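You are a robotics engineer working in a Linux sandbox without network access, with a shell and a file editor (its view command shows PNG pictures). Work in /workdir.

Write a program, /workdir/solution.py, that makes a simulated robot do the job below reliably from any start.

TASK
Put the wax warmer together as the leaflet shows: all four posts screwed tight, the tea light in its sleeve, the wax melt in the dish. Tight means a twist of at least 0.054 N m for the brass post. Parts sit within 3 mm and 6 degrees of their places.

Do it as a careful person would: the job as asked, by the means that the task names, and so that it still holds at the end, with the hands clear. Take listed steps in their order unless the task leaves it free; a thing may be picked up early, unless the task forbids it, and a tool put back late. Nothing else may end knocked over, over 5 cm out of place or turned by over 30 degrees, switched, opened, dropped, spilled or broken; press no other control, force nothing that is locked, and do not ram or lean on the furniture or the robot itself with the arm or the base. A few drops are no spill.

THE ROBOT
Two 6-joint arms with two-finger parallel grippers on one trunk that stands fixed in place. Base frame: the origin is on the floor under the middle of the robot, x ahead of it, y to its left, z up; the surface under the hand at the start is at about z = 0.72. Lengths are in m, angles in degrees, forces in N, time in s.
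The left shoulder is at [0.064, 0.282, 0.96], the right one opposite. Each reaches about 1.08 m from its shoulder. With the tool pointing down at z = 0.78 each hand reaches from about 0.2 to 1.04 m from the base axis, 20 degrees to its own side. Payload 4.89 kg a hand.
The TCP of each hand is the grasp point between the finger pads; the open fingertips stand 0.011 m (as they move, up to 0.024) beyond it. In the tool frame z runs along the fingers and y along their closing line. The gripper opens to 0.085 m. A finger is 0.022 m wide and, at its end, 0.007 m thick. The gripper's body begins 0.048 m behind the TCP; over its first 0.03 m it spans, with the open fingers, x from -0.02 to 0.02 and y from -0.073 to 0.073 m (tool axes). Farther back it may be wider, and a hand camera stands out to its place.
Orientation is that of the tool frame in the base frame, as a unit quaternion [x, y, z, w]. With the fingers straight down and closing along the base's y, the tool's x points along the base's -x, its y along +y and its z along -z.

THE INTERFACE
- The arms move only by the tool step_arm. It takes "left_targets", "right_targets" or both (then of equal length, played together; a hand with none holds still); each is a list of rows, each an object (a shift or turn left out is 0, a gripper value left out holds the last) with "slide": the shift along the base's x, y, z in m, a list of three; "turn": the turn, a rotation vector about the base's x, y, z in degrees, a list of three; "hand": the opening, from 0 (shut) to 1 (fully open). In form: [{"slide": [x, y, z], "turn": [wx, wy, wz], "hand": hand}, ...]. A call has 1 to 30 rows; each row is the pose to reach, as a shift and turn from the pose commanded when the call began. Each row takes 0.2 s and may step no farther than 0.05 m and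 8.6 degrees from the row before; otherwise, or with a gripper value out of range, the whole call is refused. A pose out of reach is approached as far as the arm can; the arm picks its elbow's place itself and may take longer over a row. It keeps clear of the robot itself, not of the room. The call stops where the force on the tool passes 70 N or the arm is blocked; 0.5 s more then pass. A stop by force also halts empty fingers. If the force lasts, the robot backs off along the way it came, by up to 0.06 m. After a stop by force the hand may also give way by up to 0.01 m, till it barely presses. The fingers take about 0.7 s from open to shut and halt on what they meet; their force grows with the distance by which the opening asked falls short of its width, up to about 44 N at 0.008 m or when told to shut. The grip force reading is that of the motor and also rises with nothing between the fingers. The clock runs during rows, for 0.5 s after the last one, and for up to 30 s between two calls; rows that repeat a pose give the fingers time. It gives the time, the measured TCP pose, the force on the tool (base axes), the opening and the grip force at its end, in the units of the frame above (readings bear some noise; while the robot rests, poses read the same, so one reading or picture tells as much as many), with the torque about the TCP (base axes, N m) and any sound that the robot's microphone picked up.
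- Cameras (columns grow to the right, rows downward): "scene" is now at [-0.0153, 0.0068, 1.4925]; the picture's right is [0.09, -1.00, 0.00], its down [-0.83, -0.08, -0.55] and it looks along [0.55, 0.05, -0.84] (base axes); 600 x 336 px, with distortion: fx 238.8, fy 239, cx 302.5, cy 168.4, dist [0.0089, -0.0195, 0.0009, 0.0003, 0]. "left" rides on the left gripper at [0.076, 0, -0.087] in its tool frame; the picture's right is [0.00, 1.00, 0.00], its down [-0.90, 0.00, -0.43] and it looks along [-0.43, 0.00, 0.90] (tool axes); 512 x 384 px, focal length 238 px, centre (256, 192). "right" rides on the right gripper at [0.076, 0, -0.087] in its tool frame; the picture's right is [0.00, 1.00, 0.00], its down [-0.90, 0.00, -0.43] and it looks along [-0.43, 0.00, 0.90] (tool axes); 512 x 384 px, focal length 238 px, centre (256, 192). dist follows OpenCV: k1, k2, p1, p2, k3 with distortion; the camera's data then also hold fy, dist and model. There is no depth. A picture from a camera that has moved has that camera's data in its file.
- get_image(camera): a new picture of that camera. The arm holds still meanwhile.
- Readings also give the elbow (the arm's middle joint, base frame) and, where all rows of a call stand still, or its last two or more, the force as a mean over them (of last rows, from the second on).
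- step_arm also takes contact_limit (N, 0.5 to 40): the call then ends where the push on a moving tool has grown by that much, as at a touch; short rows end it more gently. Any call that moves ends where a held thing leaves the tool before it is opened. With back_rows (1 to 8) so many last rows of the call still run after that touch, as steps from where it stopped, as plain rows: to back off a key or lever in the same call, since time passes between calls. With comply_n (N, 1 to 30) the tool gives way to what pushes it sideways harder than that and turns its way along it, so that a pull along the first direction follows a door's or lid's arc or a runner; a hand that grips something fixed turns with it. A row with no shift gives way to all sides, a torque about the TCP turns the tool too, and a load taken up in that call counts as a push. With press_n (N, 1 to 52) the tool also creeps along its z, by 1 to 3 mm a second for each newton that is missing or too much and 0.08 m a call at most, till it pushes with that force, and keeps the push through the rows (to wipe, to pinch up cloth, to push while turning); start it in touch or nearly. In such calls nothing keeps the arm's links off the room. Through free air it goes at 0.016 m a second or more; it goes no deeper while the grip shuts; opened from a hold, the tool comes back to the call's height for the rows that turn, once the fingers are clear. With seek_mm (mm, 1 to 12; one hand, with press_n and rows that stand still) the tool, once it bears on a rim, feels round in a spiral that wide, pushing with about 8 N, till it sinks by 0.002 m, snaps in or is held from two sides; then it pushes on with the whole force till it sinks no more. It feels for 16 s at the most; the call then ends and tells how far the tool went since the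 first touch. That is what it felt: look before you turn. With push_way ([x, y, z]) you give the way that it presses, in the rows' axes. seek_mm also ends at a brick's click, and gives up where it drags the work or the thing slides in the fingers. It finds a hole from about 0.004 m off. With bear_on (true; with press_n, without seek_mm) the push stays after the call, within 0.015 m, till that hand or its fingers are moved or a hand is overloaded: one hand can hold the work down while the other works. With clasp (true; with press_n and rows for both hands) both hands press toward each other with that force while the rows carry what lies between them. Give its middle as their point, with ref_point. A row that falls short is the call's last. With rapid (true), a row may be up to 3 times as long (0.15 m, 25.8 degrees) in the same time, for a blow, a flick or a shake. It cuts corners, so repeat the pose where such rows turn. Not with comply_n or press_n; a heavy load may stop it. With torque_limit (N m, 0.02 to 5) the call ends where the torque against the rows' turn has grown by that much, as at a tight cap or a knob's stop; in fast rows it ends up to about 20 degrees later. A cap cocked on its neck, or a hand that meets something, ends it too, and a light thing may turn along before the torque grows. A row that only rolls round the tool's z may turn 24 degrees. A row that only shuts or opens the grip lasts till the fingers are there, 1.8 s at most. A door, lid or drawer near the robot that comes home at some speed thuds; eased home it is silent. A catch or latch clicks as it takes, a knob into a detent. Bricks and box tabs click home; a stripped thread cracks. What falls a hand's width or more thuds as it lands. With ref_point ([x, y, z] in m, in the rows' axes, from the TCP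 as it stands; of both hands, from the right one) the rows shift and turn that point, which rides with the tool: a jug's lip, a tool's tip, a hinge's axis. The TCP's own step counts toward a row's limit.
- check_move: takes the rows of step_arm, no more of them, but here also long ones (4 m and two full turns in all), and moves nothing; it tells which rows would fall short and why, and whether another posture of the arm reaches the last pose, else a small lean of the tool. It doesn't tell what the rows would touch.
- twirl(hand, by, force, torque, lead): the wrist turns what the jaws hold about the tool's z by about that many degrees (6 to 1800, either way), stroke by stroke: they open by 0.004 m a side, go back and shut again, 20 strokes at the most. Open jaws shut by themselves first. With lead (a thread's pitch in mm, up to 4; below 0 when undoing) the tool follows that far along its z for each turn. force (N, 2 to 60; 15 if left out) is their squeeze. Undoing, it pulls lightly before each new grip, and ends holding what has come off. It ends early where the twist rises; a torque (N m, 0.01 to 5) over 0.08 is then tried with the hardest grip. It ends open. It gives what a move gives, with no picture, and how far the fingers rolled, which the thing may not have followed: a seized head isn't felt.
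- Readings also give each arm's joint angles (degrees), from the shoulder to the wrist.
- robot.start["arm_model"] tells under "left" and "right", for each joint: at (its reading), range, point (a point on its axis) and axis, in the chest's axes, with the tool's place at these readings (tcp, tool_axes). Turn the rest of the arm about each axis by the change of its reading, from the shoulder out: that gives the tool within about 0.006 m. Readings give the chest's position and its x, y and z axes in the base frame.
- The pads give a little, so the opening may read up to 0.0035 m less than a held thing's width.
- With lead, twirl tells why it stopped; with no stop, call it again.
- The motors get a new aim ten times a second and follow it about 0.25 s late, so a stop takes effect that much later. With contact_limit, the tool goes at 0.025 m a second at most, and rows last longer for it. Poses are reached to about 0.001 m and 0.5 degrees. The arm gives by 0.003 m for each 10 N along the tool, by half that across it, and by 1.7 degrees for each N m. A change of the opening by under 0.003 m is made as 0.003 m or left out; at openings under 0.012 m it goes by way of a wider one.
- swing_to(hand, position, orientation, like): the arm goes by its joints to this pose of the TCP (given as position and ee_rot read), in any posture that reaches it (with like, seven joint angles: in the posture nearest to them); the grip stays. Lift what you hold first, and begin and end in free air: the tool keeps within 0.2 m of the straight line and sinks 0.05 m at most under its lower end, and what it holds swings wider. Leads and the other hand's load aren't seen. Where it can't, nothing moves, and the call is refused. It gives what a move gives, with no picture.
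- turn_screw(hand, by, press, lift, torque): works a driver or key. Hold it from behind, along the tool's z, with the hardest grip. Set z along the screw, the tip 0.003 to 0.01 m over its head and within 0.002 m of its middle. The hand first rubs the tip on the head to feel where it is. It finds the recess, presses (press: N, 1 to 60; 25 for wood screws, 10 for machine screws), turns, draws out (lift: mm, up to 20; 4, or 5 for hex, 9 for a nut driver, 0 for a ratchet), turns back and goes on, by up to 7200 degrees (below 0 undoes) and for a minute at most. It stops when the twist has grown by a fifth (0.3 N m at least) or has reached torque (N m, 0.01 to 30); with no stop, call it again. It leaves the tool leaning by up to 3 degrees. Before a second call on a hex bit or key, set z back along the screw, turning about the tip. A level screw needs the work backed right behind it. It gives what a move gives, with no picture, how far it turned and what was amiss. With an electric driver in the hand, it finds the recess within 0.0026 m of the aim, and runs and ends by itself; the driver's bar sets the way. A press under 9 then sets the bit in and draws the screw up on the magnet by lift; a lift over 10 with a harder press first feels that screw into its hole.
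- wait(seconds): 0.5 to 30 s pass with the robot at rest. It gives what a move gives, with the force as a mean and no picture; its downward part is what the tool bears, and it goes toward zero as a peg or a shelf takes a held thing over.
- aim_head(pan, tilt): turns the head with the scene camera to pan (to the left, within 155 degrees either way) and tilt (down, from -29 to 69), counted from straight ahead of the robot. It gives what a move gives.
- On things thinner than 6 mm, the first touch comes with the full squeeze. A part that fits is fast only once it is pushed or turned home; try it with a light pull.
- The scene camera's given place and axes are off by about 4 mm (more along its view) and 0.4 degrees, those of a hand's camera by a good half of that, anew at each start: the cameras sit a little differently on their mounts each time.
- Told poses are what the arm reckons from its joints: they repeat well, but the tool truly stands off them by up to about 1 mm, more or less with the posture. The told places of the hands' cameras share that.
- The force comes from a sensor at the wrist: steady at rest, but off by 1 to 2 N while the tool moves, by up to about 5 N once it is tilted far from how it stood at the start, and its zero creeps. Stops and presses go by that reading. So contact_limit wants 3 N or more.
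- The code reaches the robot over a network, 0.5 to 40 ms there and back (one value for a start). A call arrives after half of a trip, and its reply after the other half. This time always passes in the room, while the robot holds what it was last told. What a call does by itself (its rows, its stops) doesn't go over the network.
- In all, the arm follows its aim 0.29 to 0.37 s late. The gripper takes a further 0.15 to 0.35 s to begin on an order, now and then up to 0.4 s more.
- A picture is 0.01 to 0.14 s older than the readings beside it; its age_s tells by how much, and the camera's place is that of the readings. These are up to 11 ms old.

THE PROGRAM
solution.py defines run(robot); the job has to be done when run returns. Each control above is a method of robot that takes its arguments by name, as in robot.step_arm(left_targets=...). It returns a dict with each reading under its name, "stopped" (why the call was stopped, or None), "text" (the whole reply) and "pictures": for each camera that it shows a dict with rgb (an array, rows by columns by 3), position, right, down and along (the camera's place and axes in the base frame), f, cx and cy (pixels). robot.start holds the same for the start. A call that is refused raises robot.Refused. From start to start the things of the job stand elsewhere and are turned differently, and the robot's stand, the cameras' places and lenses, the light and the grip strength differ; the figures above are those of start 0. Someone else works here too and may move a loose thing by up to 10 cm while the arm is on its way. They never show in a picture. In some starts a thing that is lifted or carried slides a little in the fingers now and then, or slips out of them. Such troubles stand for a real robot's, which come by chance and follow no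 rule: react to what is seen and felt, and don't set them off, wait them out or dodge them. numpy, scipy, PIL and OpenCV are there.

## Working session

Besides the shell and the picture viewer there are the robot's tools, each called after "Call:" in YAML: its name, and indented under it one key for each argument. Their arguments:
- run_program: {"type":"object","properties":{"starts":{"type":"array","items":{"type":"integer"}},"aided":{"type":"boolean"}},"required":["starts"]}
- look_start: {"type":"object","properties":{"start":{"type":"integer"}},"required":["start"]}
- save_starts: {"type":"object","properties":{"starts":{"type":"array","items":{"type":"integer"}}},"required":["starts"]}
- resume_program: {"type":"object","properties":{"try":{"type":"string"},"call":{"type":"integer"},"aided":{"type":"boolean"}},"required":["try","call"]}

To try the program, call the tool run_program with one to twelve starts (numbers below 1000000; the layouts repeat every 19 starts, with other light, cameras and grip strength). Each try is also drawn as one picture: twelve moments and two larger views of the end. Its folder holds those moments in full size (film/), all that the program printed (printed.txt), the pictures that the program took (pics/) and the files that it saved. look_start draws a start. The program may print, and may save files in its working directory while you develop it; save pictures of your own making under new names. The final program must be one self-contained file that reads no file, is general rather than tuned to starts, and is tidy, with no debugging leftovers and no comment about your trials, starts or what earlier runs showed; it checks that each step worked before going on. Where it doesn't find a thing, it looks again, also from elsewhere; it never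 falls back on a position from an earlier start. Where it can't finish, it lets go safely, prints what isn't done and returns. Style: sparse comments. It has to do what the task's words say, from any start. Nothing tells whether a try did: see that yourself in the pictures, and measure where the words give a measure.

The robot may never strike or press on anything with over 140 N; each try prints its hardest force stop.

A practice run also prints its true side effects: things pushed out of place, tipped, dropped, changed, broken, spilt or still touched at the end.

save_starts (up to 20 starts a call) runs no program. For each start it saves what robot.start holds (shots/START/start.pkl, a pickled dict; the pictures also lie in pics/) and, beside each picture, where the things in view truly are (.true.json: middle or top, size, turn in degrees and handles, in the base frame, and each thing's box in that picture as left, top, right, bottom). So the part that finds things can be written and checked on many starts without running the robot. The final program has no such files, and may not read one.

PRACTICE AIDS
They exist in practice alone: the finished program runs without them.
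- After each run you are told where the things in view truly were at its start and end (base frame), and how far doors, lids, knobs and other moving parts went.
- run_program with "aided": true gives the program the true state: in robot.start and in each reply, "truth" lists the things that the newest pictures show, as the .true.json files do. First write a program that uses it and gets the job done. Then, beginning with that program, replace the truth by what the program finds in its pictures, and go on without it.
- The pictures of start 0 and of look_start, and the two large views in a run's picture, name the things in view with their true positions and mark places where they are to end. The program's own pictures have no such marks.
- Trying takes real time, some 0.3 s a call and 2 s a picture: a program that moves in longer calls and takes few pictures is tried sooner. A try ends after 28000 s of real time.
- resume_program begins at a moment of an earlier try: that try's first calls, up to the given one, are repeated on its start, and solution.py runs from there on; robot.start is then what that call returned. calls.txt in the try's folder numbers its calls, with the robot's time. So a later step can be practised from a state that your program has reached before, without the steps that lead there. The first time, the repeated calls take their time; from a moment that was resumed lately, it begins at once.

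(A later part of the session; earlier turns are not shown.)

```bash
cd /workdir; cat dev/p2_see.py dev/p4_bench.py
```

```text
# ---------------------------------------------------------------- seeing

SEEN, SURE = 0.45, 0.6  # shares of a thing's edges that a picture bears out


@dataclass
class Thing:
    model: Model
    position: np.ndarray
    axes: np.ndarray
    support: float = 0.0

    @property
    def yaw(self):
        return float(bearing(self.axes[:, 0]))

    @property
    def upright(self):
        return self.axes[2, 2] > 0.9

    @property
    def middle(self):
        return self.at(self.model.face.mean(0))

    def at(self, local):
        return self.position + np.asarray(local, float) @ self.axes.T

    def moved(self, change):
        """Shifted by the first three numbers and turned about its middle by the last three."""
        twist = turn(change[3:])
        return Thing(self.model, self.middle + change[:3] - twist @ (self.middle - self.position), twist @ self.axes)


def camera_pose(picture):
    axes = np.array([picture[key] for key in ('right', 'down', 'along')], float).T
    return np.array(picture['position'], float), Rotation.from_matrix(axes).as_matrix()


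class View:
    """One picture; blockers are spheres (x, y, z, radius) that stand in its way."""
    EDGE = 0.025

    def __init__(self, picture, pose=None, blockers=()):
        self.position, self.axes = pose or camera_pose(picture)
        self.focal = np.array([picture['f'], picture.get('fy', picture['f'])], float)
        self.centre = np.array([picture['cx'], picture['cy']], float) - 0.5
        self.dist = np.array(picture.get('dist', np.zeros(5)), float)
        rgb = cv2.GaussianBlur(np.asarray(picture['rgb'], np.float32)[..., :3], (0, 0), 0.6) + 6
        self.clear = np.zeros(rgb.shape[:2], np.float32)
        self.clear[4:-4, 4:-4] = 1
        for sphere in blockers:
            self.hide(sphere[:3] + circle(sphere[3], 0.0) @ self.axes.T)

        opponent = rgb @ np.array([[0.33, 1.2, 0.6], [0.34, -1.2, 0.6], [0.33, 0, -1.2]], np.float32)
        level = cv2.GaussianBlur(opponent[..., 0], (0, 0), 5)[..., None] + 15
        self.slopes = [cv2.Scharr(opponent, -1, *order, scale=1 / 32) / level for order in ((1, 0), (0, 1))]
        grain = ((self.slopes[0] + 1j * self.slopes[1]) ** 2).sum(-1)
        grain /= np.abs(grain) + self.EDGE ** 2
        self.grain = np.dstack([grain.real, grain.imag]).astype(np.float32)

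        self.tint = np.log(rgb) @ np.array([[1, 0, 1 / 3], [-1, -1, 1 / 3], [0, 1, 1 / 3]], np.float32)
        bench = self.read(self.tint, self.project(lattice(np.arange(0.3, 0.8, 0.01), np.arange(-0.4, 0.4, 0.01), BENCH)))
        grey = bench[(np.hypot(bench[:, 0], bench[:, 1]) < 0.2) & (bench[:, 2] > 4.2)]
        if len(grey):
            self.tint -= np.median(grey, axis=0)

    def hide(self, corners):
        corners = corners[(corners - self.position) @ self.axes[:, 2] > 0.005]
        if len(corners) > 2:
            cv2.fillConvexPoly(self.clear, cv2.convexHull(self.project(corners).round().astype(np.int32)), 0)

    def project(self, points):
        local = (points - self.position) @ self.axes
        flat = local[..., :2] / np.maximum(local[..., 2:], 1e-3)
        k1, k2, p1, p2, k3 = self.dist
        x, y, r2 = flat[..., 0], flat[..., 1], np.minimum((flat ** 2).sum(-1), 2.5)
        bent = flat * (1 + r2 * (k1 + r2 * (k2 + r2 * k3)))[..., None]
        bent += np.stack([2 * p1 * x * y + p2 * (r2 + 2 * x * x), p1 * (r2 + 2 * y * y) + 2 * p2 * x * y], -1)
        return np.clip(bent * self.focal + self.centre, -1e4, 1e4)

    @staticmethod
    def read(image, pixels):
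        grid = np.ascontiguousarray(pixels.reshape(len(pixels), -1, 2), np.float32)
        return cv2.remap(image, grid, None, cv2.INTER_LINEAR).reshape(pixels.shape[:-1] + image.shape[2:])

    def likeness(self, model, positions, axes):
        """How well the colours suit the model at each position, from 0 to 1."""
        if len(positions) > 20000:
            return np.concatenate([self.likeness(model, some, axes) for some in np.array_split(positions, 2)])
        pixels = [self.project(positions[:, None] + points @ axes.T) for points in (model.face, model.around)]
        tints, seen = ([self.read(image, each) for each in pixels] for image in (self.tint, self.clear))
        ground = np.median(np.where(seen[1][..., None] > 0, tints[1], 0), axis=1, keepdims=True)
        colour, spread = model.colour
        colour = colour + np.clip(ground, [-0.04, -0.04, -1], [0.04, 0.04, 1])
        face, around = ((np.exp(-0.5 * (((tint - colour) / spread) ** 2).sum(-1)) * mask).sum(1)
                        / np.maximum(mask.sum(1), 0.7 * mask.shape[1]) for tint, mask in zip(tints, seen))
        return face * (1 - around) ** 2

    def votes(self, colour, points):
        """Whether each point shows the colour (1), does not (-9) or is out of sight (0)."""
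        match = ndimage.binary_closing((((self.tint - colour[0]) / colour[1]) ** 2).sum(-1) < 1.9, iterations=2)
        return self.read(np.where(match, 1, -9).astype(np.float32) * self.clear, self.project(points))

    def outline(self, thing, cover=()):
        """The thing's visible edges: points, their pixels and their normals in the picture."""
        eye = (self.position - thing.position) @ thing.axes
        step = 2.2 * np.linalg.norm(eye) / self.focal[0]
        points, tangents = [], []
        for x, y, radius, bottom, top in thing.model.shape:
            angles = np.linspace(0, 2 * np.pi, max(12, int(np.sqrt(radius * 0.012) * 2 * np.pi / step)), endpoint=False)
            for z in {bottom, top}:
                points.append(radius * way(angles) + [x, y, z])
                tangents.append(way(angles + np.pi / 2))
            heights = np.arange(bottom + step, top - step / 2, 1.5 * step)
            toward = eye - [x, y, 0]
            half = np.arccos(min(1.0, radius / max(np.hypot(*toward[:2]), 1e-6)))
            for side in (-half, half):
                points.append(radius * way(bearing(toward) + side) + [x, y, 0] + heights[:, None] * UP)
                tangents.append(np.tile(UP, (len(heights), 1)))
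        points, tangents = thing.at(np.vstack(points)), np.vstack(tangents) @ thing.axes.T
        keep = self.read(self.clear, self.project(points)) > 0.5
        for other in (thing, *cover):
            keep &= ~self.behind(other, points)
        points, tangents = points[keep], tangents[keep]
        pixels = self.project(points)
        along = unit(self.project(points + 1e-4 * tangents) - pixels)
        return points, pixels, along[:, ::-1] * [1, -1]

    def behind(self, thing, points):
        local = (points - thing.position) @ thing.axes
        rays = (self.position - thing.position) @ thing.axes - local
        rays[:, 2] += 1e-9
        hidden = np.zeros(len(points), bool)
        for x, y, radius, bottom, top in thing.model.shape:
            if top > bottom:
                ends = np.sort((np.array([bottom + 1e-4, top - 1e-4]) - local[:, 2:]) / rays[:, 2:], axis=1)
                first, last, out = np.maximum(ends[:, 0], 0), np.minimum(ends[:, 1], 1), local[:, :2] - [x, y]
                nearest = np.clip(-(out * rays[:, :2]).sum(1) / ((rays[:, :2] ** 2).sum(1) + 1e-12), first, last)
                hidden |= (first < last) & (np.hypot(*(out + nearest[:, None] * rays[:, :2]).T) < 0.985 * radius)
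        return hidden

    def edges(self, pixels, normals, reach):
        """For each sample: how far along its normal the picture's edge lies, and how clear that is."""
        offsets = np.arange(-reach - 0.5, reach + 0.6, 0.5)
        grid = pixels[:, None] + offsets[:, None] * normals[:, None]
        slope = sum(self.read(self.slopes[k], grid) * normals[:, None, k:k + 1] for k in (0, 1))
        profile = np.linalg.norm(slope, axis=-1)
        before, peak, after = profile[:, :-2], profile[:, 1:-1], profile[:, 2:]
        clear = np.where((peak >= before) & (peak > after), peak ** 2 / (peak ** 2 + self.EDGE ** 2), 0)
        best = np.arange(len(pixels)), np.argmax(clear * np.exp(-(offsets[1:-1] / reach) ** 2), axis=1)
        shift = 0.25 * (after - before)[best] / np.maximum((2 * peak - before - after)[best], 1e-6)
        return offsets[1:-1][best[1]] + np.clip(shift, -0.25, 0.25), clear[best]

    def agreement(self, thing, shifts, cover):
        """How well the picture's edges run along the thing's, for each shift of it."""
        points, _, normals = self.outline(thing, cover)
        if len(points) < 12:
            return np.zeros(len(shifts))
        double = np.c_[normals[:, 0] ** 2 - normals[:, 1] ** 2, 2 * normals[:, 0] * normals[:, 1]]
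        return np.concatenate([(self.read(self.grain, self.project(points + some[:, None])) * double).sum(-1).mean(1)
                               for some in np.array_split(shifts, 1 + len(shifts) // 500)])

    def pulls(self, thing, reach, cover):
        """For each edge sample: its miss in pixels, its clearness, and its rate with each way that the thing can move."""
        points, pixels, normals = self.outline(thing, cover)
        if not len(points):
            return np.zeros((0, 8))
        local = (points - thing.position) @ thing.axes
        rates = [((self.project(thing.moved(1e-4 * nudge).at(local)) - pixels) * normals).sum(1) / 1e-4
                 for nudge in np.eye(6)]
        return np.stack([*self.edges(pixels, normals, reach), *rates], 1)


def spot(views, model, places, attitudes=None, count=4):
    """The likeliest poses by colour, well apart; an attitude is a set of axes with the height of the middle."""
    middle = model.face.mean(0)
    attitudes = attitudes or [(np.eye(3), middle[2])]
    starts = [places + height * UP - axes @ middle for axes, height in attitudes]
    scores = np.array([np.mean([view.likeness(model, start, axes) for view in views], axis=0)
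                       for start, (axes, _) in zip(starts, attitudes)])
    found = []
    while len(found) < count and scores.max() > 0.1:
        k, n = np.unravel_index(scores.argmax(), scores.shape)
        found.append(Thing(model, starts[k][n], attitudes[k][0], float(scores[k, n])))
        scores[:, np.linalg.norm(places - places[n], axis=1) < 0.04] = 0
    return found


def scan(views, thing, reach, turns=spins(0, 1), cover=(), rise=0.0):
    """The thing at that turn and shift, within reach sideways and rise upward, at which its edges agree best."""
    step = max(0.0008, 1.2 * np.linalg.norm(views[0].position - thing.position) / views[0].focal[0])
    shifts = lattice(ticks(reach, step), ticks(reach, step), ticks(rise, 2 * step))
    scores = np.array([sum(view.agreement(thing.moved([0, 0, 0, *twist]), shifts, cover) for view in views)
                       for twist in turns])
    k, n = np.unravel_index(scores.argmax(), scores.shape)
    return thing.moved([*shifts[n], *turns[k]])


def fit(views, thing, rise=0.0003, tilt=0.0001, cover=()):
    """Draws the thing onto the pictures' edges; rise and tilt say how far its height and its lean are in doubt."""
    change, prior = np.zeros(6), 1 / np.square([0.01, 0.01, rise, tilt, tilt, 0.2])
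    fitted = thing.moved(change)
    for reach, soft in ((2.5, 1.5), (2.0, 1.0), (1.5, 0.6), (1.5, 0.5), (1.5, 0.5)):
        pulls = np.vstack([view.pulls(fitted, reach, cover) for view in views])
        if len(pulls) < 12:
            return fitted
        misses, clear, rates = pulls[:, 0], pulls[:, 1], pulls[:, 2:]
        weighted = rates.T * clear / (1 + (misses / soft) ** 2)
        change += np.linalg.solve(weighted @ rates + np.diag(prior), weighted @ misses - prior * change)
        fitted = thing.moved(change)
    fitted.support = float(np.mean(clear * (np.abs(misses) < 0.8)))
    return fitted


def shows_colour(views, thing):
    """Whether any picture shows the thing's hue where it is taken to be, in light or shade."""
    colour, spread = thing.model.colour
    plain = thing.model._replace(colour=(colour, (1.3 * spread[0], 1.3 * spread[1], 9.0)), around=thing.model.around + 9)
    return max(view.likeness(plain, thing.position[None], thing.axes)[0] for view in views) > 0.2


def carve_posts(views, xs, ys, zs):
    """Likely poses of a post in any attitude: the big lumps of this grid that look like brass from all sides."""
    grid = lattice(xs, ys, zs).reshape(len(xs), -1, 3)
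    solid = sum(view.votes(BRASS, grid) for view in views) > 1.5
    labels = ndimage.label(solid.reshape(len(xs), len(ys), len(zs)))[0].reshape(solid.shape)
    found = []
    for label in np.argsort(-np.bincount(labels.ravel())[1:])[:3] + 1:
        lump = grid[labels == label]
        if len(lump) * (xs[1] - xs[0]) ** 3 > 1e-6:
            along = np.linalg.svd(lump - lump.mean(0), full_matrices=False)[2][0]
            found.append(Thing(MODELS['post'], lump.mean(0) - POST_LENGTH / 2 * along,
                               tipped(bearing(along), np.arccos(along[2]))))
    return found


def right_way_round(views, post, cover):
    """The post or its reverse; the threaded stud is the darker end."""
    ends = post.at([lattice(0, [-0.0008, 0.0008], [z - 0.001, z + 0.001]) for z in (STUD - 0.004, SHOULDER + 0.004)])
    stud, pin = np.mean([view.read(view.tint, view.project(ends))[..., 2].mean(1) for view in views], axis=0)
    reverse = fit(views, post.moved([0, 0, 0, *np.pi * post.axes[:, 1]]), cover=cover)
    post = fit(views, post, cover=cover)
    return post if pin - stud + 3 * (post.support - reverse.support) + post.axes[2, 2] ** 5 > 0 else reverse


def calibrate(sightings):
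    """The hand camera's offset on its mount, from fits of one resting thing; also the thing's place and the misfit."""
    def misfit(unknown):
        errors = list(unknown[:6] / ([0.004, 0.004, 0.005] + [rad(0.4)] * 3))
        for view, thing in sightings:
            twist = view.axes @ turn(unknown[3:6]) @ view.axes.T
            place = view.position + view.axes @ unknown[:3] + twist @ (thing.position - view.position)
            yaw = bearing(twist @ thing.axes[:, 0])
            errors += [*(place - unknown[6:9]) / 0.0004, wrap(yaw - unknown[9], np.pi / 2) / rad(0.15)]
        return errors

    first = sightings[0][1]
    result = least_squares(misfit, np.r_[np.zeros(6), first.position, first.yaw], x_scale=0.001)
    return result.x[:6], Thing(first.model, result.x[6:9], spin(result.x[9])), np.abs(result.fun).max()


# ---------------------------------------------------------------- the bench

# The fixed surroundings, as boxes (middle, half sizes) from the rack, which is screwed to the bench.
SURROUNDINGS = [((0.0, 0.0, 0.0), (0.016, 0.096, RACK_TOP)),
                ((0.0, 0.462, 0.28), (0.23, 0.3, 1.0)),
                ((-0.28, 0.457, -0.17), (0.06, 0.3, 0.5)),
                ((0.35, 0.0, 0.28), (0.1, 2.0, 1.0)),
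                ((0.016, -0.72, 0.0), (0.06, 0.1, 0.08)),
                ((-0.17, -0.74, 0.0), (0.085, 0.1, 0.045)),
                ((-0.215, -0.6, 0.0), (0.026, 0.036, 0.033))]
SHELF_FRONT = (-0.21, 0.462, 0.28), (0.013, 0.3, 1.0)
LEAFLET = (0.014, 0.0, 0.149), (0.022, 0.21, 0.149)  # in the axes of its sheet
BENCH_TOP = (-0.315, 0.2), (-0.66, 0.13)
SCREWED_IN = BASE_TOP - STUD


class Bench:
    """What is known of the room and of the state of the work."""

    def __init__(self):
        self.floor = BENCH
        self.rack = self.leaflet = self.base = None
        self.stock = list(range(len(SLOTS)))  # the rack's slots that hold a post
        self.posts = {}  # for each filled hole, the height of the post's foot
        self.fitted = []
        self.loose = {}
        self.astray = {}  # where each part was last that may now lie anyhow
        self.letdowns = []  # places where a part only seemed to be

    def places(self, step, inset=0.0):
        xs, ys = (np.arange(low + inset, high - inset, step) for low, high in BENCH_TOP)
        return lattice(self.rack.position[0] + xs, self.rack.position[1] + ys, self.floor)

    def filled_rack(self, *more):
        shape = [(x, y, 0.0063, RACK_TOP, RACK_TOP) for x, y, _ in SLOTS]
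        for slot in (*self.stock, *more):
            shape += post_shape(*SLOTS[slot], hidden=RACK_TOP - SLOTS[slot, 2])
        return replace(self.rack, model=MODELS['rack']._replace(shape=shape))

    def warmer(self):
        """The base with all that has been put on it."""
        model = MODELS['top ring' if 'top ring' in self.fitted else 'base']
        lift = PARTS['top ring'].seat * ('top ring' in self.fitted) * UP
        shape = list(MODELS['base'].shape)
        for hole, (x, y, z) in enumerate(HOLES):
            if hole in self.posts:
                shape += post_shape(x, y, self.posts[hole])
            else:
                shape += [(x, y, radius, z + 0.0002, z + 0.0002) for radius in (0.0025, 0.005)]
        for name in self.fitted:
            seat = PARTS[name].seat
            shape += [(x, y, radius, bottom + seat, top + seat) for x, y, radius, bottom, top in MODELS[name].shape]
        return replace(self.base, model=Model(shape, CLAY, circle(0.045, 0.018, 16) + lift, model.around[:12] + lift))

    def free_holes(self):
        return [hole for hole in range(len(HOLES)) if hole not in self.posts]

    def seat(self, name, hole=None):
        place = HOLES[hole] * [1, 1, 0] if name == 'post' else np.zeros(3)
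        return Thing(MODELS[name], self.base.at(place + PARTS[name].seat * UP), self.base.axes)

    def obstacles(self, skip=None):
        boxes, cylinders = [], []
        if self.rack:
            boxes += [(self.rack.position + middle, np.eye(3), np.array(half)) for middle, half in SURROUNDINGS]
            cylinders += [(*self.rack.at(SLOTS[slot])[:2], POST_RADIUS, self.floor + SLOTS[slot, 2] + POST_LENGTH)
                          for slot in self.stock]
        if self.leaflet:
            middle, half = np.array(LEAFLET)
            boxes.append((self.leaflet.at(SHEET @ middle), self.leaflet.axes @ SHEET, half))
        for name, thing in self.loose.items():
            if name != skip:
                part = PARTS[name]
                half = np.array([part.radius, part.radius, part.height / 2])
                if thing.upright:
                    cylinders.append((*thing.position[:2], part.radius, thing.position[2] + part.height))
                else:
                    boxes.append((thing.at(half * UP), thing.axes, half))
        if self.base:
            cylinders += [(*self.base.at(HOLES[hole])[:2], POST_RADIUS, self.floor + foot + POST_LENGTH)
                          for hole, foot in self.posts.items()]
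            if skip != 'base':
                cylinders.append((*self.base.position[:2], BASE_RADIUS, self.floor + BASE_TOP))
                cylinders += [(*self.base.position[:2], PARTS[name].radius, self.floor + PARTS[name].seat + PARTS[name].height)
                              for name in self.fitted]
        return Obstacles(self.floor, boxes, cylinders)

    def mask(self, view, things):
        """The picture without the leaflet, the rack and these things, which could be taken for a loose part."""
        view = copy(view)
        view.clear = view.clear.copy()
        view.hide(self.leaflet.at(lattice(0, [-0.21, 0.21], [0.02, 0.3]) @ SHEET.T))
        view.hide(self.rack.at(lattice([-0.018, 0.018], [-0.1, 0.1], [0, RACK_TOP])))
        for thing in (self.filled_rack(), *things):
            for x, y, radius, bottom, top in thing.model.shape:
                view.hide(thing.at(np.vstack([circle(radius + 0.002, z) for z in (bottom, top + 0.003)]) + [x, y, 0]))
        return view

    def lookalikes(self, name):
        """The known things that have nearly the colour of this part."""
        if name != 'post':
            return [thing for other, thing in self.loose.items() if other != name] + [self.warmer()] * (name in ('sleeve', 'top ring'))
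        shape = [piece for hole, foot in self.posts.items() for piece in post_shape(*HOLES[hole, :2], foot)]
        posts = replace(self.base, model=MODELS['post']._replace(shape=shape))
        return [posts] + [thing for other, thing in self.loose.items() if other == 'sleeve']

    def guesses(self, name, view):
        """Where the thing may stand upright on the bench, the likeliest place first."""
        found = []
        for guess in spot([view], MODELS[name], self.places(0.004), count=3):
            thing = fit([view], scan([view], guess, 0.012, spins(45 * (name in ('base', 'top ring')), 9)))
            thing.support *= guess.support * 0.4 ** sum(gap(place, thing.position) < 0.02 for place in self.letdowns)
            if all(other == name or gap(known.position, thing.position) > 0.025 or known.support < thing.support
                   for other, known in self.loose.items()):
                found.append(thing)
        return sorted(found, key=lambda thing: -thing.support)

    def survey(self, view):
        """Notes where the loose parts stand; gives the names of those that the picture shows."""
        view, seen = self.mask(view, [self.warmer()] if self.base else []), []
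        for name in reversed(PARTS):
            if name != 'post' and name not in self.fitted and name not in self.astray:
                for guess in self.guesses(name, view)[:1]:
                    if guess.support > 0.2:
                        self.loose[name] = guess
                        seen.append(name)
        return seen

    def rests(self, name):
        """The attitudes in which the part can rest on the bench, each with the height of its middle."""
        middle = MODELS[name].face.mean(0)[2]
        headings = [] if name in ('top ring', 'dish') else rad(np.arange(0, 180 if name == 'post' else 360, 15.0))
        return [(np.eye(3), middle)] + [(tipped(heading, QUARTER), PARTS[name].radius) for heading in headings]

    def cover(self):
        """All that stands for good and may hide a part."""
        block = [(0, y, 0.016, 0, RACK_TOP) for y in ticks(0.081, 0.016)]
        return [self.warmer(), self.filled_rack(), replace(self.rack, model=MODELS['rack']._replace(shape=block))]

    def in_seat(self, name, views):
        """The part as the pictures show it in its seat; None if they do not bear that out."""
        warmer = self.warmer()
        for hole in self.free_holes() if name == 'post' else [None]:
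            thing = fit(views, scan(views, self.seat(name, hole), 0.008, cover=[warmer]), 0.002, 0.05, [warmer])
            if thing.support > SEEN + 0.08 * (name == 'post') and (name in ('post', 'sleeve') or shows_colour(views, thing)):
                return thing
        return None

    def make_out(self, name, views, place):
        """The part's pose, however it lies about this place, from pictures taken all round it."""
        model, cover = MODELS[name], self.cover()
        masked = [self.mask(view, self.lookalikes(name)) for view in views]
        if name == 'post':
            guesses = carve_posts(masked, *(centre + ticks(half, 0.002) for centre, half in
                                            zip((*place[:2], self.floor + 0.045), (0.12, 0.12, 0.065))))
            guesses += [Thing(model, self.rack.at(SLOTS[slot]), np.eye(3)) for slot in range(len(SLOTS))
                        if slot not in self.stock and gap(place, self.rack.at(SLOTS[slot])) < 0.06]
        else:
            level = lattice(place[0] + ticks(0.08, 0.005), place[1] + ticks(0.08, 0.005), self.floor)
            raised = np.vstack([level + height * UP for height in np.arange(0, PARTS[name].seat + 0.02, 0.007)])
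            raised = raised[self.obstacles(name).distance(raised + model.face.mean(0)) > -0.003]
            guesses = spot(masked, model, raised, count=2)
            for blot in spot(masked, model, level, self.rests(name), 1):
                rests = [Thing(model, np.r_[blot.middle[:2], self.floor + height] - axes @ model.face.mean(0), axes)
                         for axes, height in self.rests(name)]
                guesses.append(max((fit(views, scan(views, rest, 0.015, cover=cover), cover=cover) for rest in rests),
                                   key=lambda thing: thing.support))
            if gap(place, self.base.position) < 0.08:
                guesses.append(self.seat(name))
        leans = rad(lattice(ticks(2, 1), ticks(2, 1), 0)) * (4 if name == 'post' else 10)
        fits = []
        for guess in guesses:
            thing = scan(views, guess, 0.01, leans @ guess.axes.T, cover, rise=0.008)
            if name == 'top ring':
                thing = scan(views, thing, 0.002, spins(45, 3) @ thing.axes.T, cover)
            fits.append(fit(views, thing, 0.005, 0.2, cover))
            for level in self.levelled(name, fits[-1]):
                fits.append(fit(views, scan(views, level, 0.006, spins(4, 2), cover), cover=cover))
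                fits[-1].support += 0.06
        found = max((thing for thing in fits if self.may_lie(name, thing) and shows_colour(views, thing)),
                    key=lambda thing: thing.support, default=None)
        if found and name == 'post':
            found = right_way_round(views, found, cover)
        return found

    def may_lie(self, name, thing):
        """Whether the part could have come to rest like this."""
        part = PARTS[name]
        ends = thing.at([[0, 0, 0], [0, 0, part.height]])
        bottom = ends[:, 2].min() - part.radius * np.hypot(*thing.axes[:2, 2]) - self.floor
        highest = max(RACK_TOP, part.seat + part.rim) if gap(thing.middle, self.base.position) < 0.06 else RACK_TOP
        on_bench = all(low < offset < high for offset, (low, high) in zip(thing.middle - self.rack.position, BENCH_TOP))
        return on_bench and -0.01 < bottom < highest + 0.005

    def levelled(self, name, thing):
        """The poses close to this one in which the part would rest squarely on the bench or in its seat."""
        part, along = PARTS[name], thing.axes[:, 2]
        rests = [(UP * np.sign(along[2]), height + part.height / 2) for height in (0.0, part.seat)]
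        rests.append((unit(along * [1, 1, 0]), part.radius))
        for direction, height in rests:
            centre = thing.at(part.height / 2 * UP)
            if direction @ along > 0.96 and abs(centre[2] - self.floor - height) < 0.006:
                axes = turn(unit(np.cross(along, direction)) * np.arccos(min(1.0, direction @ along))) @ thing.axes
                yield Thing(thing.model, np.r_[centre[:2], self.floor + height] - part.height / 2 * direction, axes)
```

```bash
cd /workdir; cat dev/p3_arm.py dev/wrap.py dev/drop.py dev/res.py dev/edit.py dev/build.sh
```

```text
# ---------------------------------------------------------------- moving

class Obstacles:
    """Boxes (middle, axes, half sizes) and upright cylinders (x, y, radius, top) over the bench."""

    def __init__(self, floor, boxes=(), cylinders=()):
        self.floor, self.boxes, self.cylinders = floor, list(boxes), list(cylinders)

    def distance(self, points):
        nearest = np.ones(points.shape[:-1])
        for middle, axes, half in self.boxes:
            out = np.abs((points - middle) @ axes) - half
            nearest = np.minimum(nearest, np.linalg.norm(np.maximum(out, 0), axis=-1) + np.minimum(out.max(-1), 0))
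        for x, y, radius, top in self.cylinders:
            side, over = np.hypot(points[..., 0] - x, points[..., 1] - y) - radius, points[..., 2] - top
            outside = np.hypot(np.maximum(side, 0), np.maximum(over, 0))
            nearest = np.minimum(nearest, outside + np.minimum(np.maximum(side, over), 0))
        return nearest


def tip_reach(width):
    """How far the fingertips stand beyond the TCP at this opening."""
    return np.sqrt(0.057 ** 2 - (width / 2 - 0.005) ** 2) - 0.033


def hand_spheres(width):
    """Spheres (x, y, z, radius) in the tool frame; the first twelve are the fingers."""
    tip, half = tip_reach(width), width / 2
    pairs = [(x, s) for x in (-1, 1) for s in (-1, 1)]
    spheres = [(0.007 * x, s * (half + 0.004), tip - 0.004, 0.0045) for x, s in pairs]
    spheres += [(0.005 * x, s * (half + 0.007), tip - back, 0.008) for x, s in pairs for back in (0.015, 0.029)]
    knee, hip = np.array([half + 0.024, tip - 0.049]), np.array([0.053 + 0.1 * width, -0.064 - 0.25 * width])
    for y, z in (knee, (knee + hip) / 2, hip, (half + 0.004, tip - 0.048)):
        spheres += [(0.009 * x, s * y, z, 0.012) for x, s in pairs]
    spheres += [(0, y, -0.073, 0.025) for y in (-0.02, 0.02)]
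    spheres += [(0, 0, z, 0.041) for z in (-0.118, -0.15, -0.18, -0.21)] + [(0, 0, -0.255, 0.052)]
    spheres += [(x, y, -0.098, 0.018) for x in (0.087, -0.042) for y in (-0.012, 0.012)] + [(0.056, 0, -0.113, 0.012)]
    return np.array(spheres)


class Arm:
    UPPER, FORE, ASIDE, WRIST, TOOL = 0.425, 0.392, 0.134, 0.1, 0.242
    LINK_RADII = np.repeat([0.067, 0.052], [15, 4])

    def __init__(self, robot, name):
        self.robot, self.name, self.state = robot, name, robot.start
        self.side = 1 if name == 'right' else -1
        self.root = np.array([0.06, -0.42 * self.side, 0.96])
        self.load = np.zeros((0, 4))

    def call(self, control, **arguments):
        self.state = getattr(self.robot, control)(**arguments)
        return self.state

    def rows(self, rows, **options):
        return self.call('step_arm', **{self.name + '_targets': rows}, **options)

    def reading(self, name):
        return self.state[f'{self.name}_{name}']

    @property
    def position(self):
        return np.array(self.reading('position'), float)

    @property
    def axes(self):
        return Rotation.from_quat(self.reading('ee_rot')).as_matrix()

    @property
    def width(self):
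        return self.reading('gripper_width')

    def posture(self, positions, axes):
        """For each pose: reach to spare, swing and roll angles, and points along the arm."""
        tool = axes[:, :, 2]
        wrist = positions - self.TOOL * tool
        out = wrist - self.root
        span = np.maximum(np.hypot(out[:, 0], out[:, 1]), self.ASIDE + 1e-6)
        swing = bearing(out) - self.side * np.arcsin(self.ASIDE / span)
        ahead, left = way(swing), way(swing + np.pi / 2)
        link = unit(np.cross(tool, left))
        bend = wrist - self.WRIST * link
        far, high = ((bend - self.root) * ahead).sum(1), bend[:, 2] - self.root[2]
        stretch = np.hypot(far, high)
        lift = np.arctan2(high, far) + np.arccos(
            np.clip((self.UPPER ** 2 + stretch ** 2 - self.FORE ** 2) / (2 * self.UPPER * stretch), -1, 1))
        elbow = self.root + self.UPPER * (np.cos(lift)[:, None] * ahead + np.sin(lift)[:, None] * UP)
        roll = np.arctan2((np.cross(-axes[:, :, 0], link) * tool).sum(1), (-axes[:, :, 0] * link).sum(1))
        spare = np.minimum(self.UPPER + self.FORE - 0.004 - stretch, np.minimum(span - 0.2, stretch - 0.2))
        spare = np.minimum(spare, (rad(168) - np.abs(roll)) * 0.1)
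        end = bend - self.side * self.ASIDE * left
        points = [elbow + (end - elbow) * t for t in np.linspace(0, 1, 15)]
        points += [(end + bend) / 2, bend, bend - 0.02 * link, (bend + wrist) / 2]
        return spare, swing, roll, np.stack(points, 1)

    def clearance(self, obstacles, positions, axes, width, load=None):
        """Free space round arm, hand and load at each pose, -1 out of reach; a link's overlap counts five times."""
        positions, axes = np.reshape(positions, (-1, 3)), np.reshape(axes, (-1, 3, 3))
        spare, _, _, links = self.posture(positions, axes)
        hand = hand_spheres(width)
        spheres = np.vstack([hand, self.load if load is None else load])
        points = np.concatenate([positions[:, None] + np.einsum('nij,mj->nmi', axes, spheres[:, :3]), links], 1)
        radii = np.concatenate([spheres[:, 3], self.LINK_RADII])
        may_go_low = np.zeros(len(radii))
        may_go_low[:12] = may_go_low[len(hand):len(spheres)] = 0.03
        free = np.minimum(obstacles.distance(points), points[..., 2] - obstacles.floor + may_go_low) - radii
        free[:, len(spheres):] *= np.where(free[:, len(spheres):] < 0, 5, 1)
        return np.where(spare > 0, free.min(1), -1.0)

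    def unfold(self, position, axes):
        """A pose as position, lean and heading, the heading counted so that the wrist stays within its turn."""
        tool = axes[:, 2]
        lean = unit(np.cross(-UP, tool)) * np.arccos(np.clip(-tool[2], -1, 1))
        _, swing, roll, _ = self.posture(position[None], axes[None])
        near = swing[0] + roll[0]
        return np.r_[position, lean[:2], near + wrap(bearing(-(turn(-lean) @ axes)[:, 0]) - near)]

    @staticmethod
    def between(start, end, step, angle):
        change = end - start
        swing = np.hypot(change[3], change[4]) + abs(change[5]) / (1 if np.abs(change[:5]).max() > 0.004 else 2)
        count = int(max(1, np.ceil(np.linalg.norm(change[:3]) / step), np.ceil(swing / angle)))
        path = start + change * np.linspace(0, 1, count + 1)[:, None]
        zero = np.zeros(len(path))
        return path[:, :3], turn(np.c_[path[:, 3:5], zero]) @ turn(np.c_[zero, zero, path[:, 5]]) @ DOWN

    def route(self, obstacles, position, axes, width, margin=0.015):
        """Waypoints of a free path; near its ends it may be as tight as they are."""
        start, goal = self.unfold(self.position, self.axes), self.unfold(position, axes)
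        ends = self.clearance(obstacles, [self.position, position], [self.axes, axes], width)
        if ends[1] < -0.5:
            raise NoWay('a place is out of reach')

        def free(a, b):
            positions, frames = self.between(a, b, 0.012, rad(6))
            need = margin
            for end, room in zip((start, goal), ends):
                need = np.minimum(need, room - 0.002 + 0.2 * np.linalg.norm(positions - end[:3], axis=1))
            return (self.clearance(obstacles, positions, frames, width) >= np.maximum(need, -0.5))[1:].all()

        random = np.random.default_rng(0)
        options = [[]]
        for rise in (0.02, 0.05, 0.09):
            high = max(start[2], goal[2]) + rise
            options.append([np.r_[end[:2], high, end[3:]] for end in (start, goal)])
        for spread in np.linspace(0.3, 2.0, 400):
            shares = np.sort(random.uniform(size=random.integers(1, 4)))
            jitter = spread * random.normal(size=(len(shares), 6)) * [0.06, 0.06, 0.04, 0.2, 0.2, 0.4]
            jitter[:, 2] = np.abs(jitter[:, 2])
            options.append(list(start + shares[:, None] * (goal - start) + jitter))
        for vias in options:
            stops = [start, *vias, goal]
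            if all(free(a, b) for a, b in zip(stops, stops[1:])):
                return stops
        raise NoWay('there is no free path')

    def along(self, stops, step, angle):
        """The poses from the first waypoint on, in steps of at most this size."""
        legs = [self.between(a, b, step, angle) for a, b in zip(stops, stops[1:])]
        return [(self.position, self.axes)] + [pose for leg in legs for pose in list(zip(*leg))[1:]]

    @staticmethod
    def row(start, end):
        twist = Rotation.from_matrix(end[1] @ start[1].T).as_rotvec(degrees=True)
        return {'slide': (end[0] - start[0]).tolist(), 'turn': twist.tolist()}

    def reaches(self, positions, axes):
        """Whether the robot's own body lets the tool get to these places."""
        stops = [self.unfold(self.position, self.axes)] + [self.unfold(position, axes) for position in positions]
        start, *poses = self.along(stops, 0.1, rad(25))
        reply = self.robot.check_move(**{self.name + '_targets': [self.row(start, pose) for pose in poses]})
        return 'fall short' not in reply['text']

    def follow(self, stops, step=0.03, hand=None, **options):
        """Runs through the waypoints; gives the reason of a stop, if any."""
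        start, *poses = self.along(stops, step, rad(8))
        poses += [poses[-1]] * 2
        while poses:
            rows = list(takewhile(lambda row: np.linalg.norm(row['turn']) < 160, (self.row(start, pose) for pose in poses[:30])))
            start, poses = poses[len(rows) - 1], poses[len(rows):]
            if hand is not None:
                rows[0]['hand'] = min(1.0, hand / 0.085)
            if self.rows(rows, **options)['stopped']:
                return self.state['stopped']
        return None

    def line(self, position, axes=None, **options):
        axes = self.axes if axes is None else axes
        return self.follow([self.unfold(self.position, self.axes), self.unfold(position, axes)], **options)

    def travel(self, obstacles, position, axes, hand=None):
        stops = self.route(obstacles, position, axes, max(self.width, hand or 0))
        if self.follow(stops, step=0.025 if len(self.load) else 0.04, hand=hand):
            raise Trouble(self.state['stopped'])

    def settle(self, position, axes):
        for _ in range(3):
            off = Rotation.from_matrix(axes @ self.axes.T).magnitude()
            if np.linalg.norm(position - self.position) < 0.00035 and off < rad(0.3):
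                break
            self.line(position, axes, step=0.01)
        if np.linalg.norm(position - self.position) > 0.003:
            raise Trouble('the arm falls short')

    def touch(self, position, axes=None, step=0.0015, force=4):
        """Creeps toward the position; tells whether something was met."""
        return bool(self.line(position, axes, step=step, contact_limit=force)) or 'leant on' in self.state['text']

    def weight(self):
        return -self.call('wait', seconds=0.5)[self.name + '_ft_force'][2]

    def stir(self):
        """Bears down lightly while going round in a tiny circle, so that a part on the edge of its seat slips in."""
        path = 0.0013 * way(np.arange(14) * np.pi / 4) * np.minimum(1, np.arange(1, 15) / 4)[:, None]
        self.rows([{'slide': shift} for shift in path.tolist() + [[0, 0, 0]] * 3], press_n=3.5, push_way=[0, 0, -1])

    def open(self, width):
        self.rows([{'hand': min(1.0, width / 0.085)}])

    def close(self):
        self.rows([{'hand': 0.0}])
        return self.width


# ---- dev wrapper
import pickle, traceback, sys, time
_N = {'tea light': 'tea light', 'sleeve': 'amber glass sleeve', 'top ring': 'top ring', 'dish': 'melt dish', 'wax melt': 'wax melt', 'base': 'warmer base', 'post': 'brass post'}
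np.set_printoptions(precision=1, suppress=True, linewidth=220)
class _D: n = 0; truth = []; job = None; last = {}; r = None
def log(*a):
    t = _D.job.arm.state['t'] if _D.job else 0
    with open('log.txt', 'a') as f: f.write('%6.1f ' % t + ' '.join(str(x) for x in a) + '\n')
_print = print
def print(*a):
    log('PRINT', *a, 'call', _D.r.calls)
    if not a[0].startswith(('Post', 'The ')) or 'assembled' in a[0]: _print(*a)
class _R:
    def __init__(s, r): s.r = r; s.start = r.start; s.Refused = r.Refused; s.calls = 0; _D.r = s
    def __getattr__(s, k):
        def f(**a):
            r = getattr(s.r, k)(**a); s.calls += 1
            for l in r.get('text', '').split('\n'):
                if 'sound' in l or 'heard' in l or 'microphone' in l or 'leant' in l or 'rubbed' in l: log('SOUND', l)
                elif ':' not in l and 'pics' not in l and l[:25] not in _D.last: _D.last[l[:25]] = 1; log('TEXT', l)
            if k == 'get_image':
                cam = a['camera']; q = dict(r['pictures'][cam]); q['truth'] = _D.truth = r.get('truth', []); j = _D.job
                q['state'] = {x: v for x, v in j.arm.state.items() if x not in ('pictures', 'arm_model', 'truth')}
                q['rgb'] = cv2.imencode('.png', q['rgb'])[1]; q['lens'] = j.lens; q['job'] = _dump(j)
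                tag = '_'.join([fr.name for fr in traceback.extract_stack() if fr.name in vars(Job) and fr.name not in ('look', 'persist', 'tour', 'assemble')][-2:])
                pickle.dump(q, open('%03d_%s.pkl' % (_D.n, tag), 'wb')); log('pic', _D.n, tag, 'call', s.calls); _D.n += 1
                for t in _D.truth:
                    if t['name'] in _N.values() and t['name'] != 'brass post' or 'leaflet' in t['name']:
                        o = _D.last.get(t['name'])
                        if o and gap(o['centre'], t['centre']) > 0.006: log('   truth moved', t['name'], o['centre'], t['centre'], o.get('yaw'), t.get('yaw'), 'tilt', t.get('tilt'))
                        _D.last[t['name']] = t
            elif r.get('stopped') and ('contact_limit' not in a and 'torque_limit' not in a or 'left the tool' in r['stopped']): log('STOP', r['stopped'], 'call', s.calls)
            return r
        return f
def _dump(j):
    T = lambda t: t and (t.position, t.axes, t.support)
    b = j.bench
    return dict(floor=b.floor, rack=T(b.rack), leaflet=T(b.leaflet), base=T(b.base), stock=list(b.stock), posts=dict(b.posts), loose={k: T(v) for k, v in b.loose.items()}, fitted=list(b.fitted), held=T(j.held), holding=j.holding, astray=dict(b.astray), load=j.arm.load)
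def _err(t, name=None):
    if not isinstance(t, Thing): return t
    name = name or next((k for k, m in MODELS.items() if m.shape is t.model.shape), 'base' if t.model.colour is CLAY else 'rack')
    c = [x for x in _D.truth if x['name'] == _N.get(name)]
    s = '%s s%.2f %s tilt %.1f' % (name, t.support, np.round(t.position * 1000, 1), np.degrees(np.arccos(min(1, t.axes[2, 2]))))
    if c:
        m = t.at([0, 0, PARTS[name].height / 2 if name in PARTS else 0.013])
        x = min(c, key=lambda x: gap(x['centre'], m))
        s += ' err %s true tilt %s' % ((m - x['centre']) * 1000, x.get('tilt', 0))
        if name in ('base', 'top ring'): s += ' yaw %.0f' % np.degrees(wrap(t.yaw - rad(x['yaw'] + 45), QUARTER))
    return s
def _trace(cls, name, after):
    f = getattr(cls, name); static = isinstance(vars(cls)[name], staticmethod)
    def w(*a, **k):
        t0 = time.process_time(); r = f(*a, **k); dt = time.process_time() - t0
        log(name, after(a[0], a[1:], r), 'cpu %.0f' % dt if dt > 5 else ''); return r
    setattr(cls, name, staticmethod(w) if static else w)
_trace(Job, 'find_rack', lambda s, a, r: (s.bench.rack.position * 1000, round(s.bench.rack.support, 2), s.bench.leaflet.position * 1000, round(np.degrees(s.bench.leaflet.yaw)), round(s.bench.leaflet.support, 2)))
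_trace(Job, 'calibrate', lambda s, a, r: ((s.lens[0] - [0.076, 0, -0.087]) * 1000, round(s.bench.floor, 4)))
_trace(Bench, 'survey', lambda s, a, r: '; '.join(k + ' %.2f' % v.support + _err(v).partition('err')[2].partition('true')[0] for k, v in s.loose.items()))
_trace(Bench, 'make_out', lambda s, a, r: '%d views %s' % (len(a[1]), _err(r)))
_trace(Bench, 'in_seat', lambda s, a, r: _err(r))
_trace(Job, 'sight', lambda s, a, r: _err(r)); _trace(Job, 'sight_again', lambda s, a, r: _err(r))
_trace(Job, 'best', lambda s, a, r: 'room %.3f tool %s heading %.0f' % (r[1], np.round(np.array(a[2][r[0]])[:, 2] * 10), np.degrees(bearing(-np.array(a[2][r[0]])[:, 0]))))
_trace(Job, 'plan_grasp', lambda s, a, r: '%s at %s pitch %.0f w %.3f room %.3f' % (a[0], r.position * 1000, np.degrees(np.arctan2(r.axes[:, 2] @ way(np.array(QUARTER / 2)), -r.axes[2, 2])), r.width, r.room))
_trace(Arm, 'touch', lambda s, a, r: (r, (s.position - a[0]) * 1000, s.reading('ft_force'), s.width))
_trace(Arm, 'close', lambda s, a, r: (r, s.reading('finger_force')))
_trace(Job, 'pick', lambda s, a, r: a[0]); _trace(Job, 'place', lambda s, a, r: r); _trace(Job, 'set_down', lambda s, a, r: a); _trace(Job, 'make_room', lambda s, a, r: r)
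_stir = Arm.stir
def _stir2(s):
    p = s.position; _stir(s); log('stir', (s.position - p) * 1000, s.reading('ft_force'))
Arm.stir = _stir2
_rows = Arm.rows
def _rows2(s, rows, **k):
    r = _rows(s, rows, **k)
    if 'press_n' in k and 'turn' in rows[-1]: log('   turn', len(rows), rows[-1]['turn'][2], bool(r['stopped']), 'h %.0f' % np.degrees(s.unfold(s.position, s.axes)[5]), 'M', s.reading('moment')[2], 'z %.4f' % s.position[2], s.reading('ft_force'))
    return r
Arm.rows = _rows2
_init = Job.__init__
def _init2(s, robot): _init(s, robot); _D.job = s
Job.__init__ = _init2
_run = run
def run(robot):
    try: _run(_R(robot))
    except Exception: log(traceback.format_exc()); _print(traceback.format_exc()[-200:])

# ---- dev: forced drops
_DROP = {'post': 0.25, 'tea light': 0.7, 'sleeve': 0.7, 'top ring': 0.7, 'dish': 0.7, 'wax melt': 0.7}; _LAST = 0
_place = Job.place
def _place2(s, *a):
    arm, bench, name = s.arm, s.bench, s.holding
    key = (name, len(bench.posts))
    if not hasattr(s, 'dropped'): s.dropped = set(); s.rng = np.random.default_rng(int(abs(s.lens[0][0]) * 1e7))
    if key not in s.dropped:
        s.dropped.add(key)
        if s.rng.uniform() < _DROP.get(name, 0):
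            share = s.rng.uniform(0, 1) ** 1.5
            now = s.carried().position
            above = 0.04 if name == 'post' else max(0.103 - PARTS[name].seat, 0.008) + 0.025
            goal = arm.position + bench.seat(name, 0).position + above * UP - now
            try:
                stops = arm.route(bench.obstacles(), goal, arm.axes, arm.width)
                k = share * (len(stops) - 1); i = int(k)
                arm.follow(stops[:i + 1] + [stops[i] + (k - i) * (stops[i + 1] - stops[i])])
            except NoWay: share = 0
            log('FORCED DROP', name, 'share %.2f' % share, s.carried().position * 1000)
            arm.open(PARTS[name].grip + 0.01); arm.rows([{'slide': [0, 0, 0.03]}] * 3); arm.close(); s.check_hold()
    return _place(s, *a)
Job.place = _place2
_persist = Job.persist
def _persist2(s, *a):
    _persist(s, *a)
    if _LAST and len(s.bench.posts) >= _LAST: raise Trouble('dev end')
Job.persist = _persist2
# usage: res.py pkl [last-part]  -> writes /tmp/resume.py that continues the job from that picture's state
import sys,pickle,base64
q=pickle.load(open(sys.argv[1],'rb')); last=sys.argv[2] if len(sys.argv)>2 else 'wax melt'
blob=base64.b64encode(pickle.dumps((q['job'],q['lens']))).decode()
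open('/tmp/resume.py','w').write('''
import base64
def _asm(s):
    j, s.lens = pickle.loads(base64.b64decode(%r)); b = s.bench; T = lambda n, t: t and Thing(MODELS[n], *t)
    b.floor = j['floor']; b.rack = T('rack', j['rack']); b.leaflet = T('leaflet', j['leaflet']); b.base = T('base', j['base'])
    b.stock, b.posts, b.fitted, b.astray = j['stock'], j['posts'], j['fitted'], j['astray']
    b.loose = {k: T(k, t) for k, t in j['loose'].items()}
    if j['holding']:
        s.holding, s.held, s.grip, s.arm.load = j['holding'], T(j['holding'], j['held']), PARTS[j['holding']].grip, j['load']
        try:
            h = s.place(b.free_holes() if s.holding == 'post' else (None,))
            if h is not None: b.posts[h] = PARTS['post'].seat
        except Trouble as e: print('Trouble', e); s.regroup()
    if %r == 'one':
        s.persist(s.mount_post); return
    for _ in range(4 - list(b.posts.values()).count(SCREWED_IN)): s.persist(s.mount_post)
    for name in list(PARTS)[1:list(PARTS).index(%r) + 1]:
        if name not in b.fitted: s.persist(s.fit_part, name)
Job.assemble = _asm
'''%(blob,last,last))
P1,P2,P3,P4,P5=['/workdir/dev/'+x for x in ('p1_core.py','p2_see.py','p3_arm.py','p4_bench.py','p5_job.py')]
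def sub(f,a,b):
    s=open(f).read(); assert s.count(a)==1,(a,s.count(a)); open(f,'w').write(s.replace(a,b))
def between(f,a,b,new):
    s=open(f).read(); assert s.count(a)==1,(a,s.count(a)); i=s.index(a); k=s.index(b,i); open(f,'w').write(s[:i]+new+s[k:])
#!/bin/bash
cd /workdir; cat dev/p1_core.py dev/p2_see.py dev/p3_arm.py dev/p4_bench.py dev/p5_job.py > solution.py
for f in "$@"; do cat $f >> solution.py; done
python3 -m py_compile solution.py && wc -l solution.py
```

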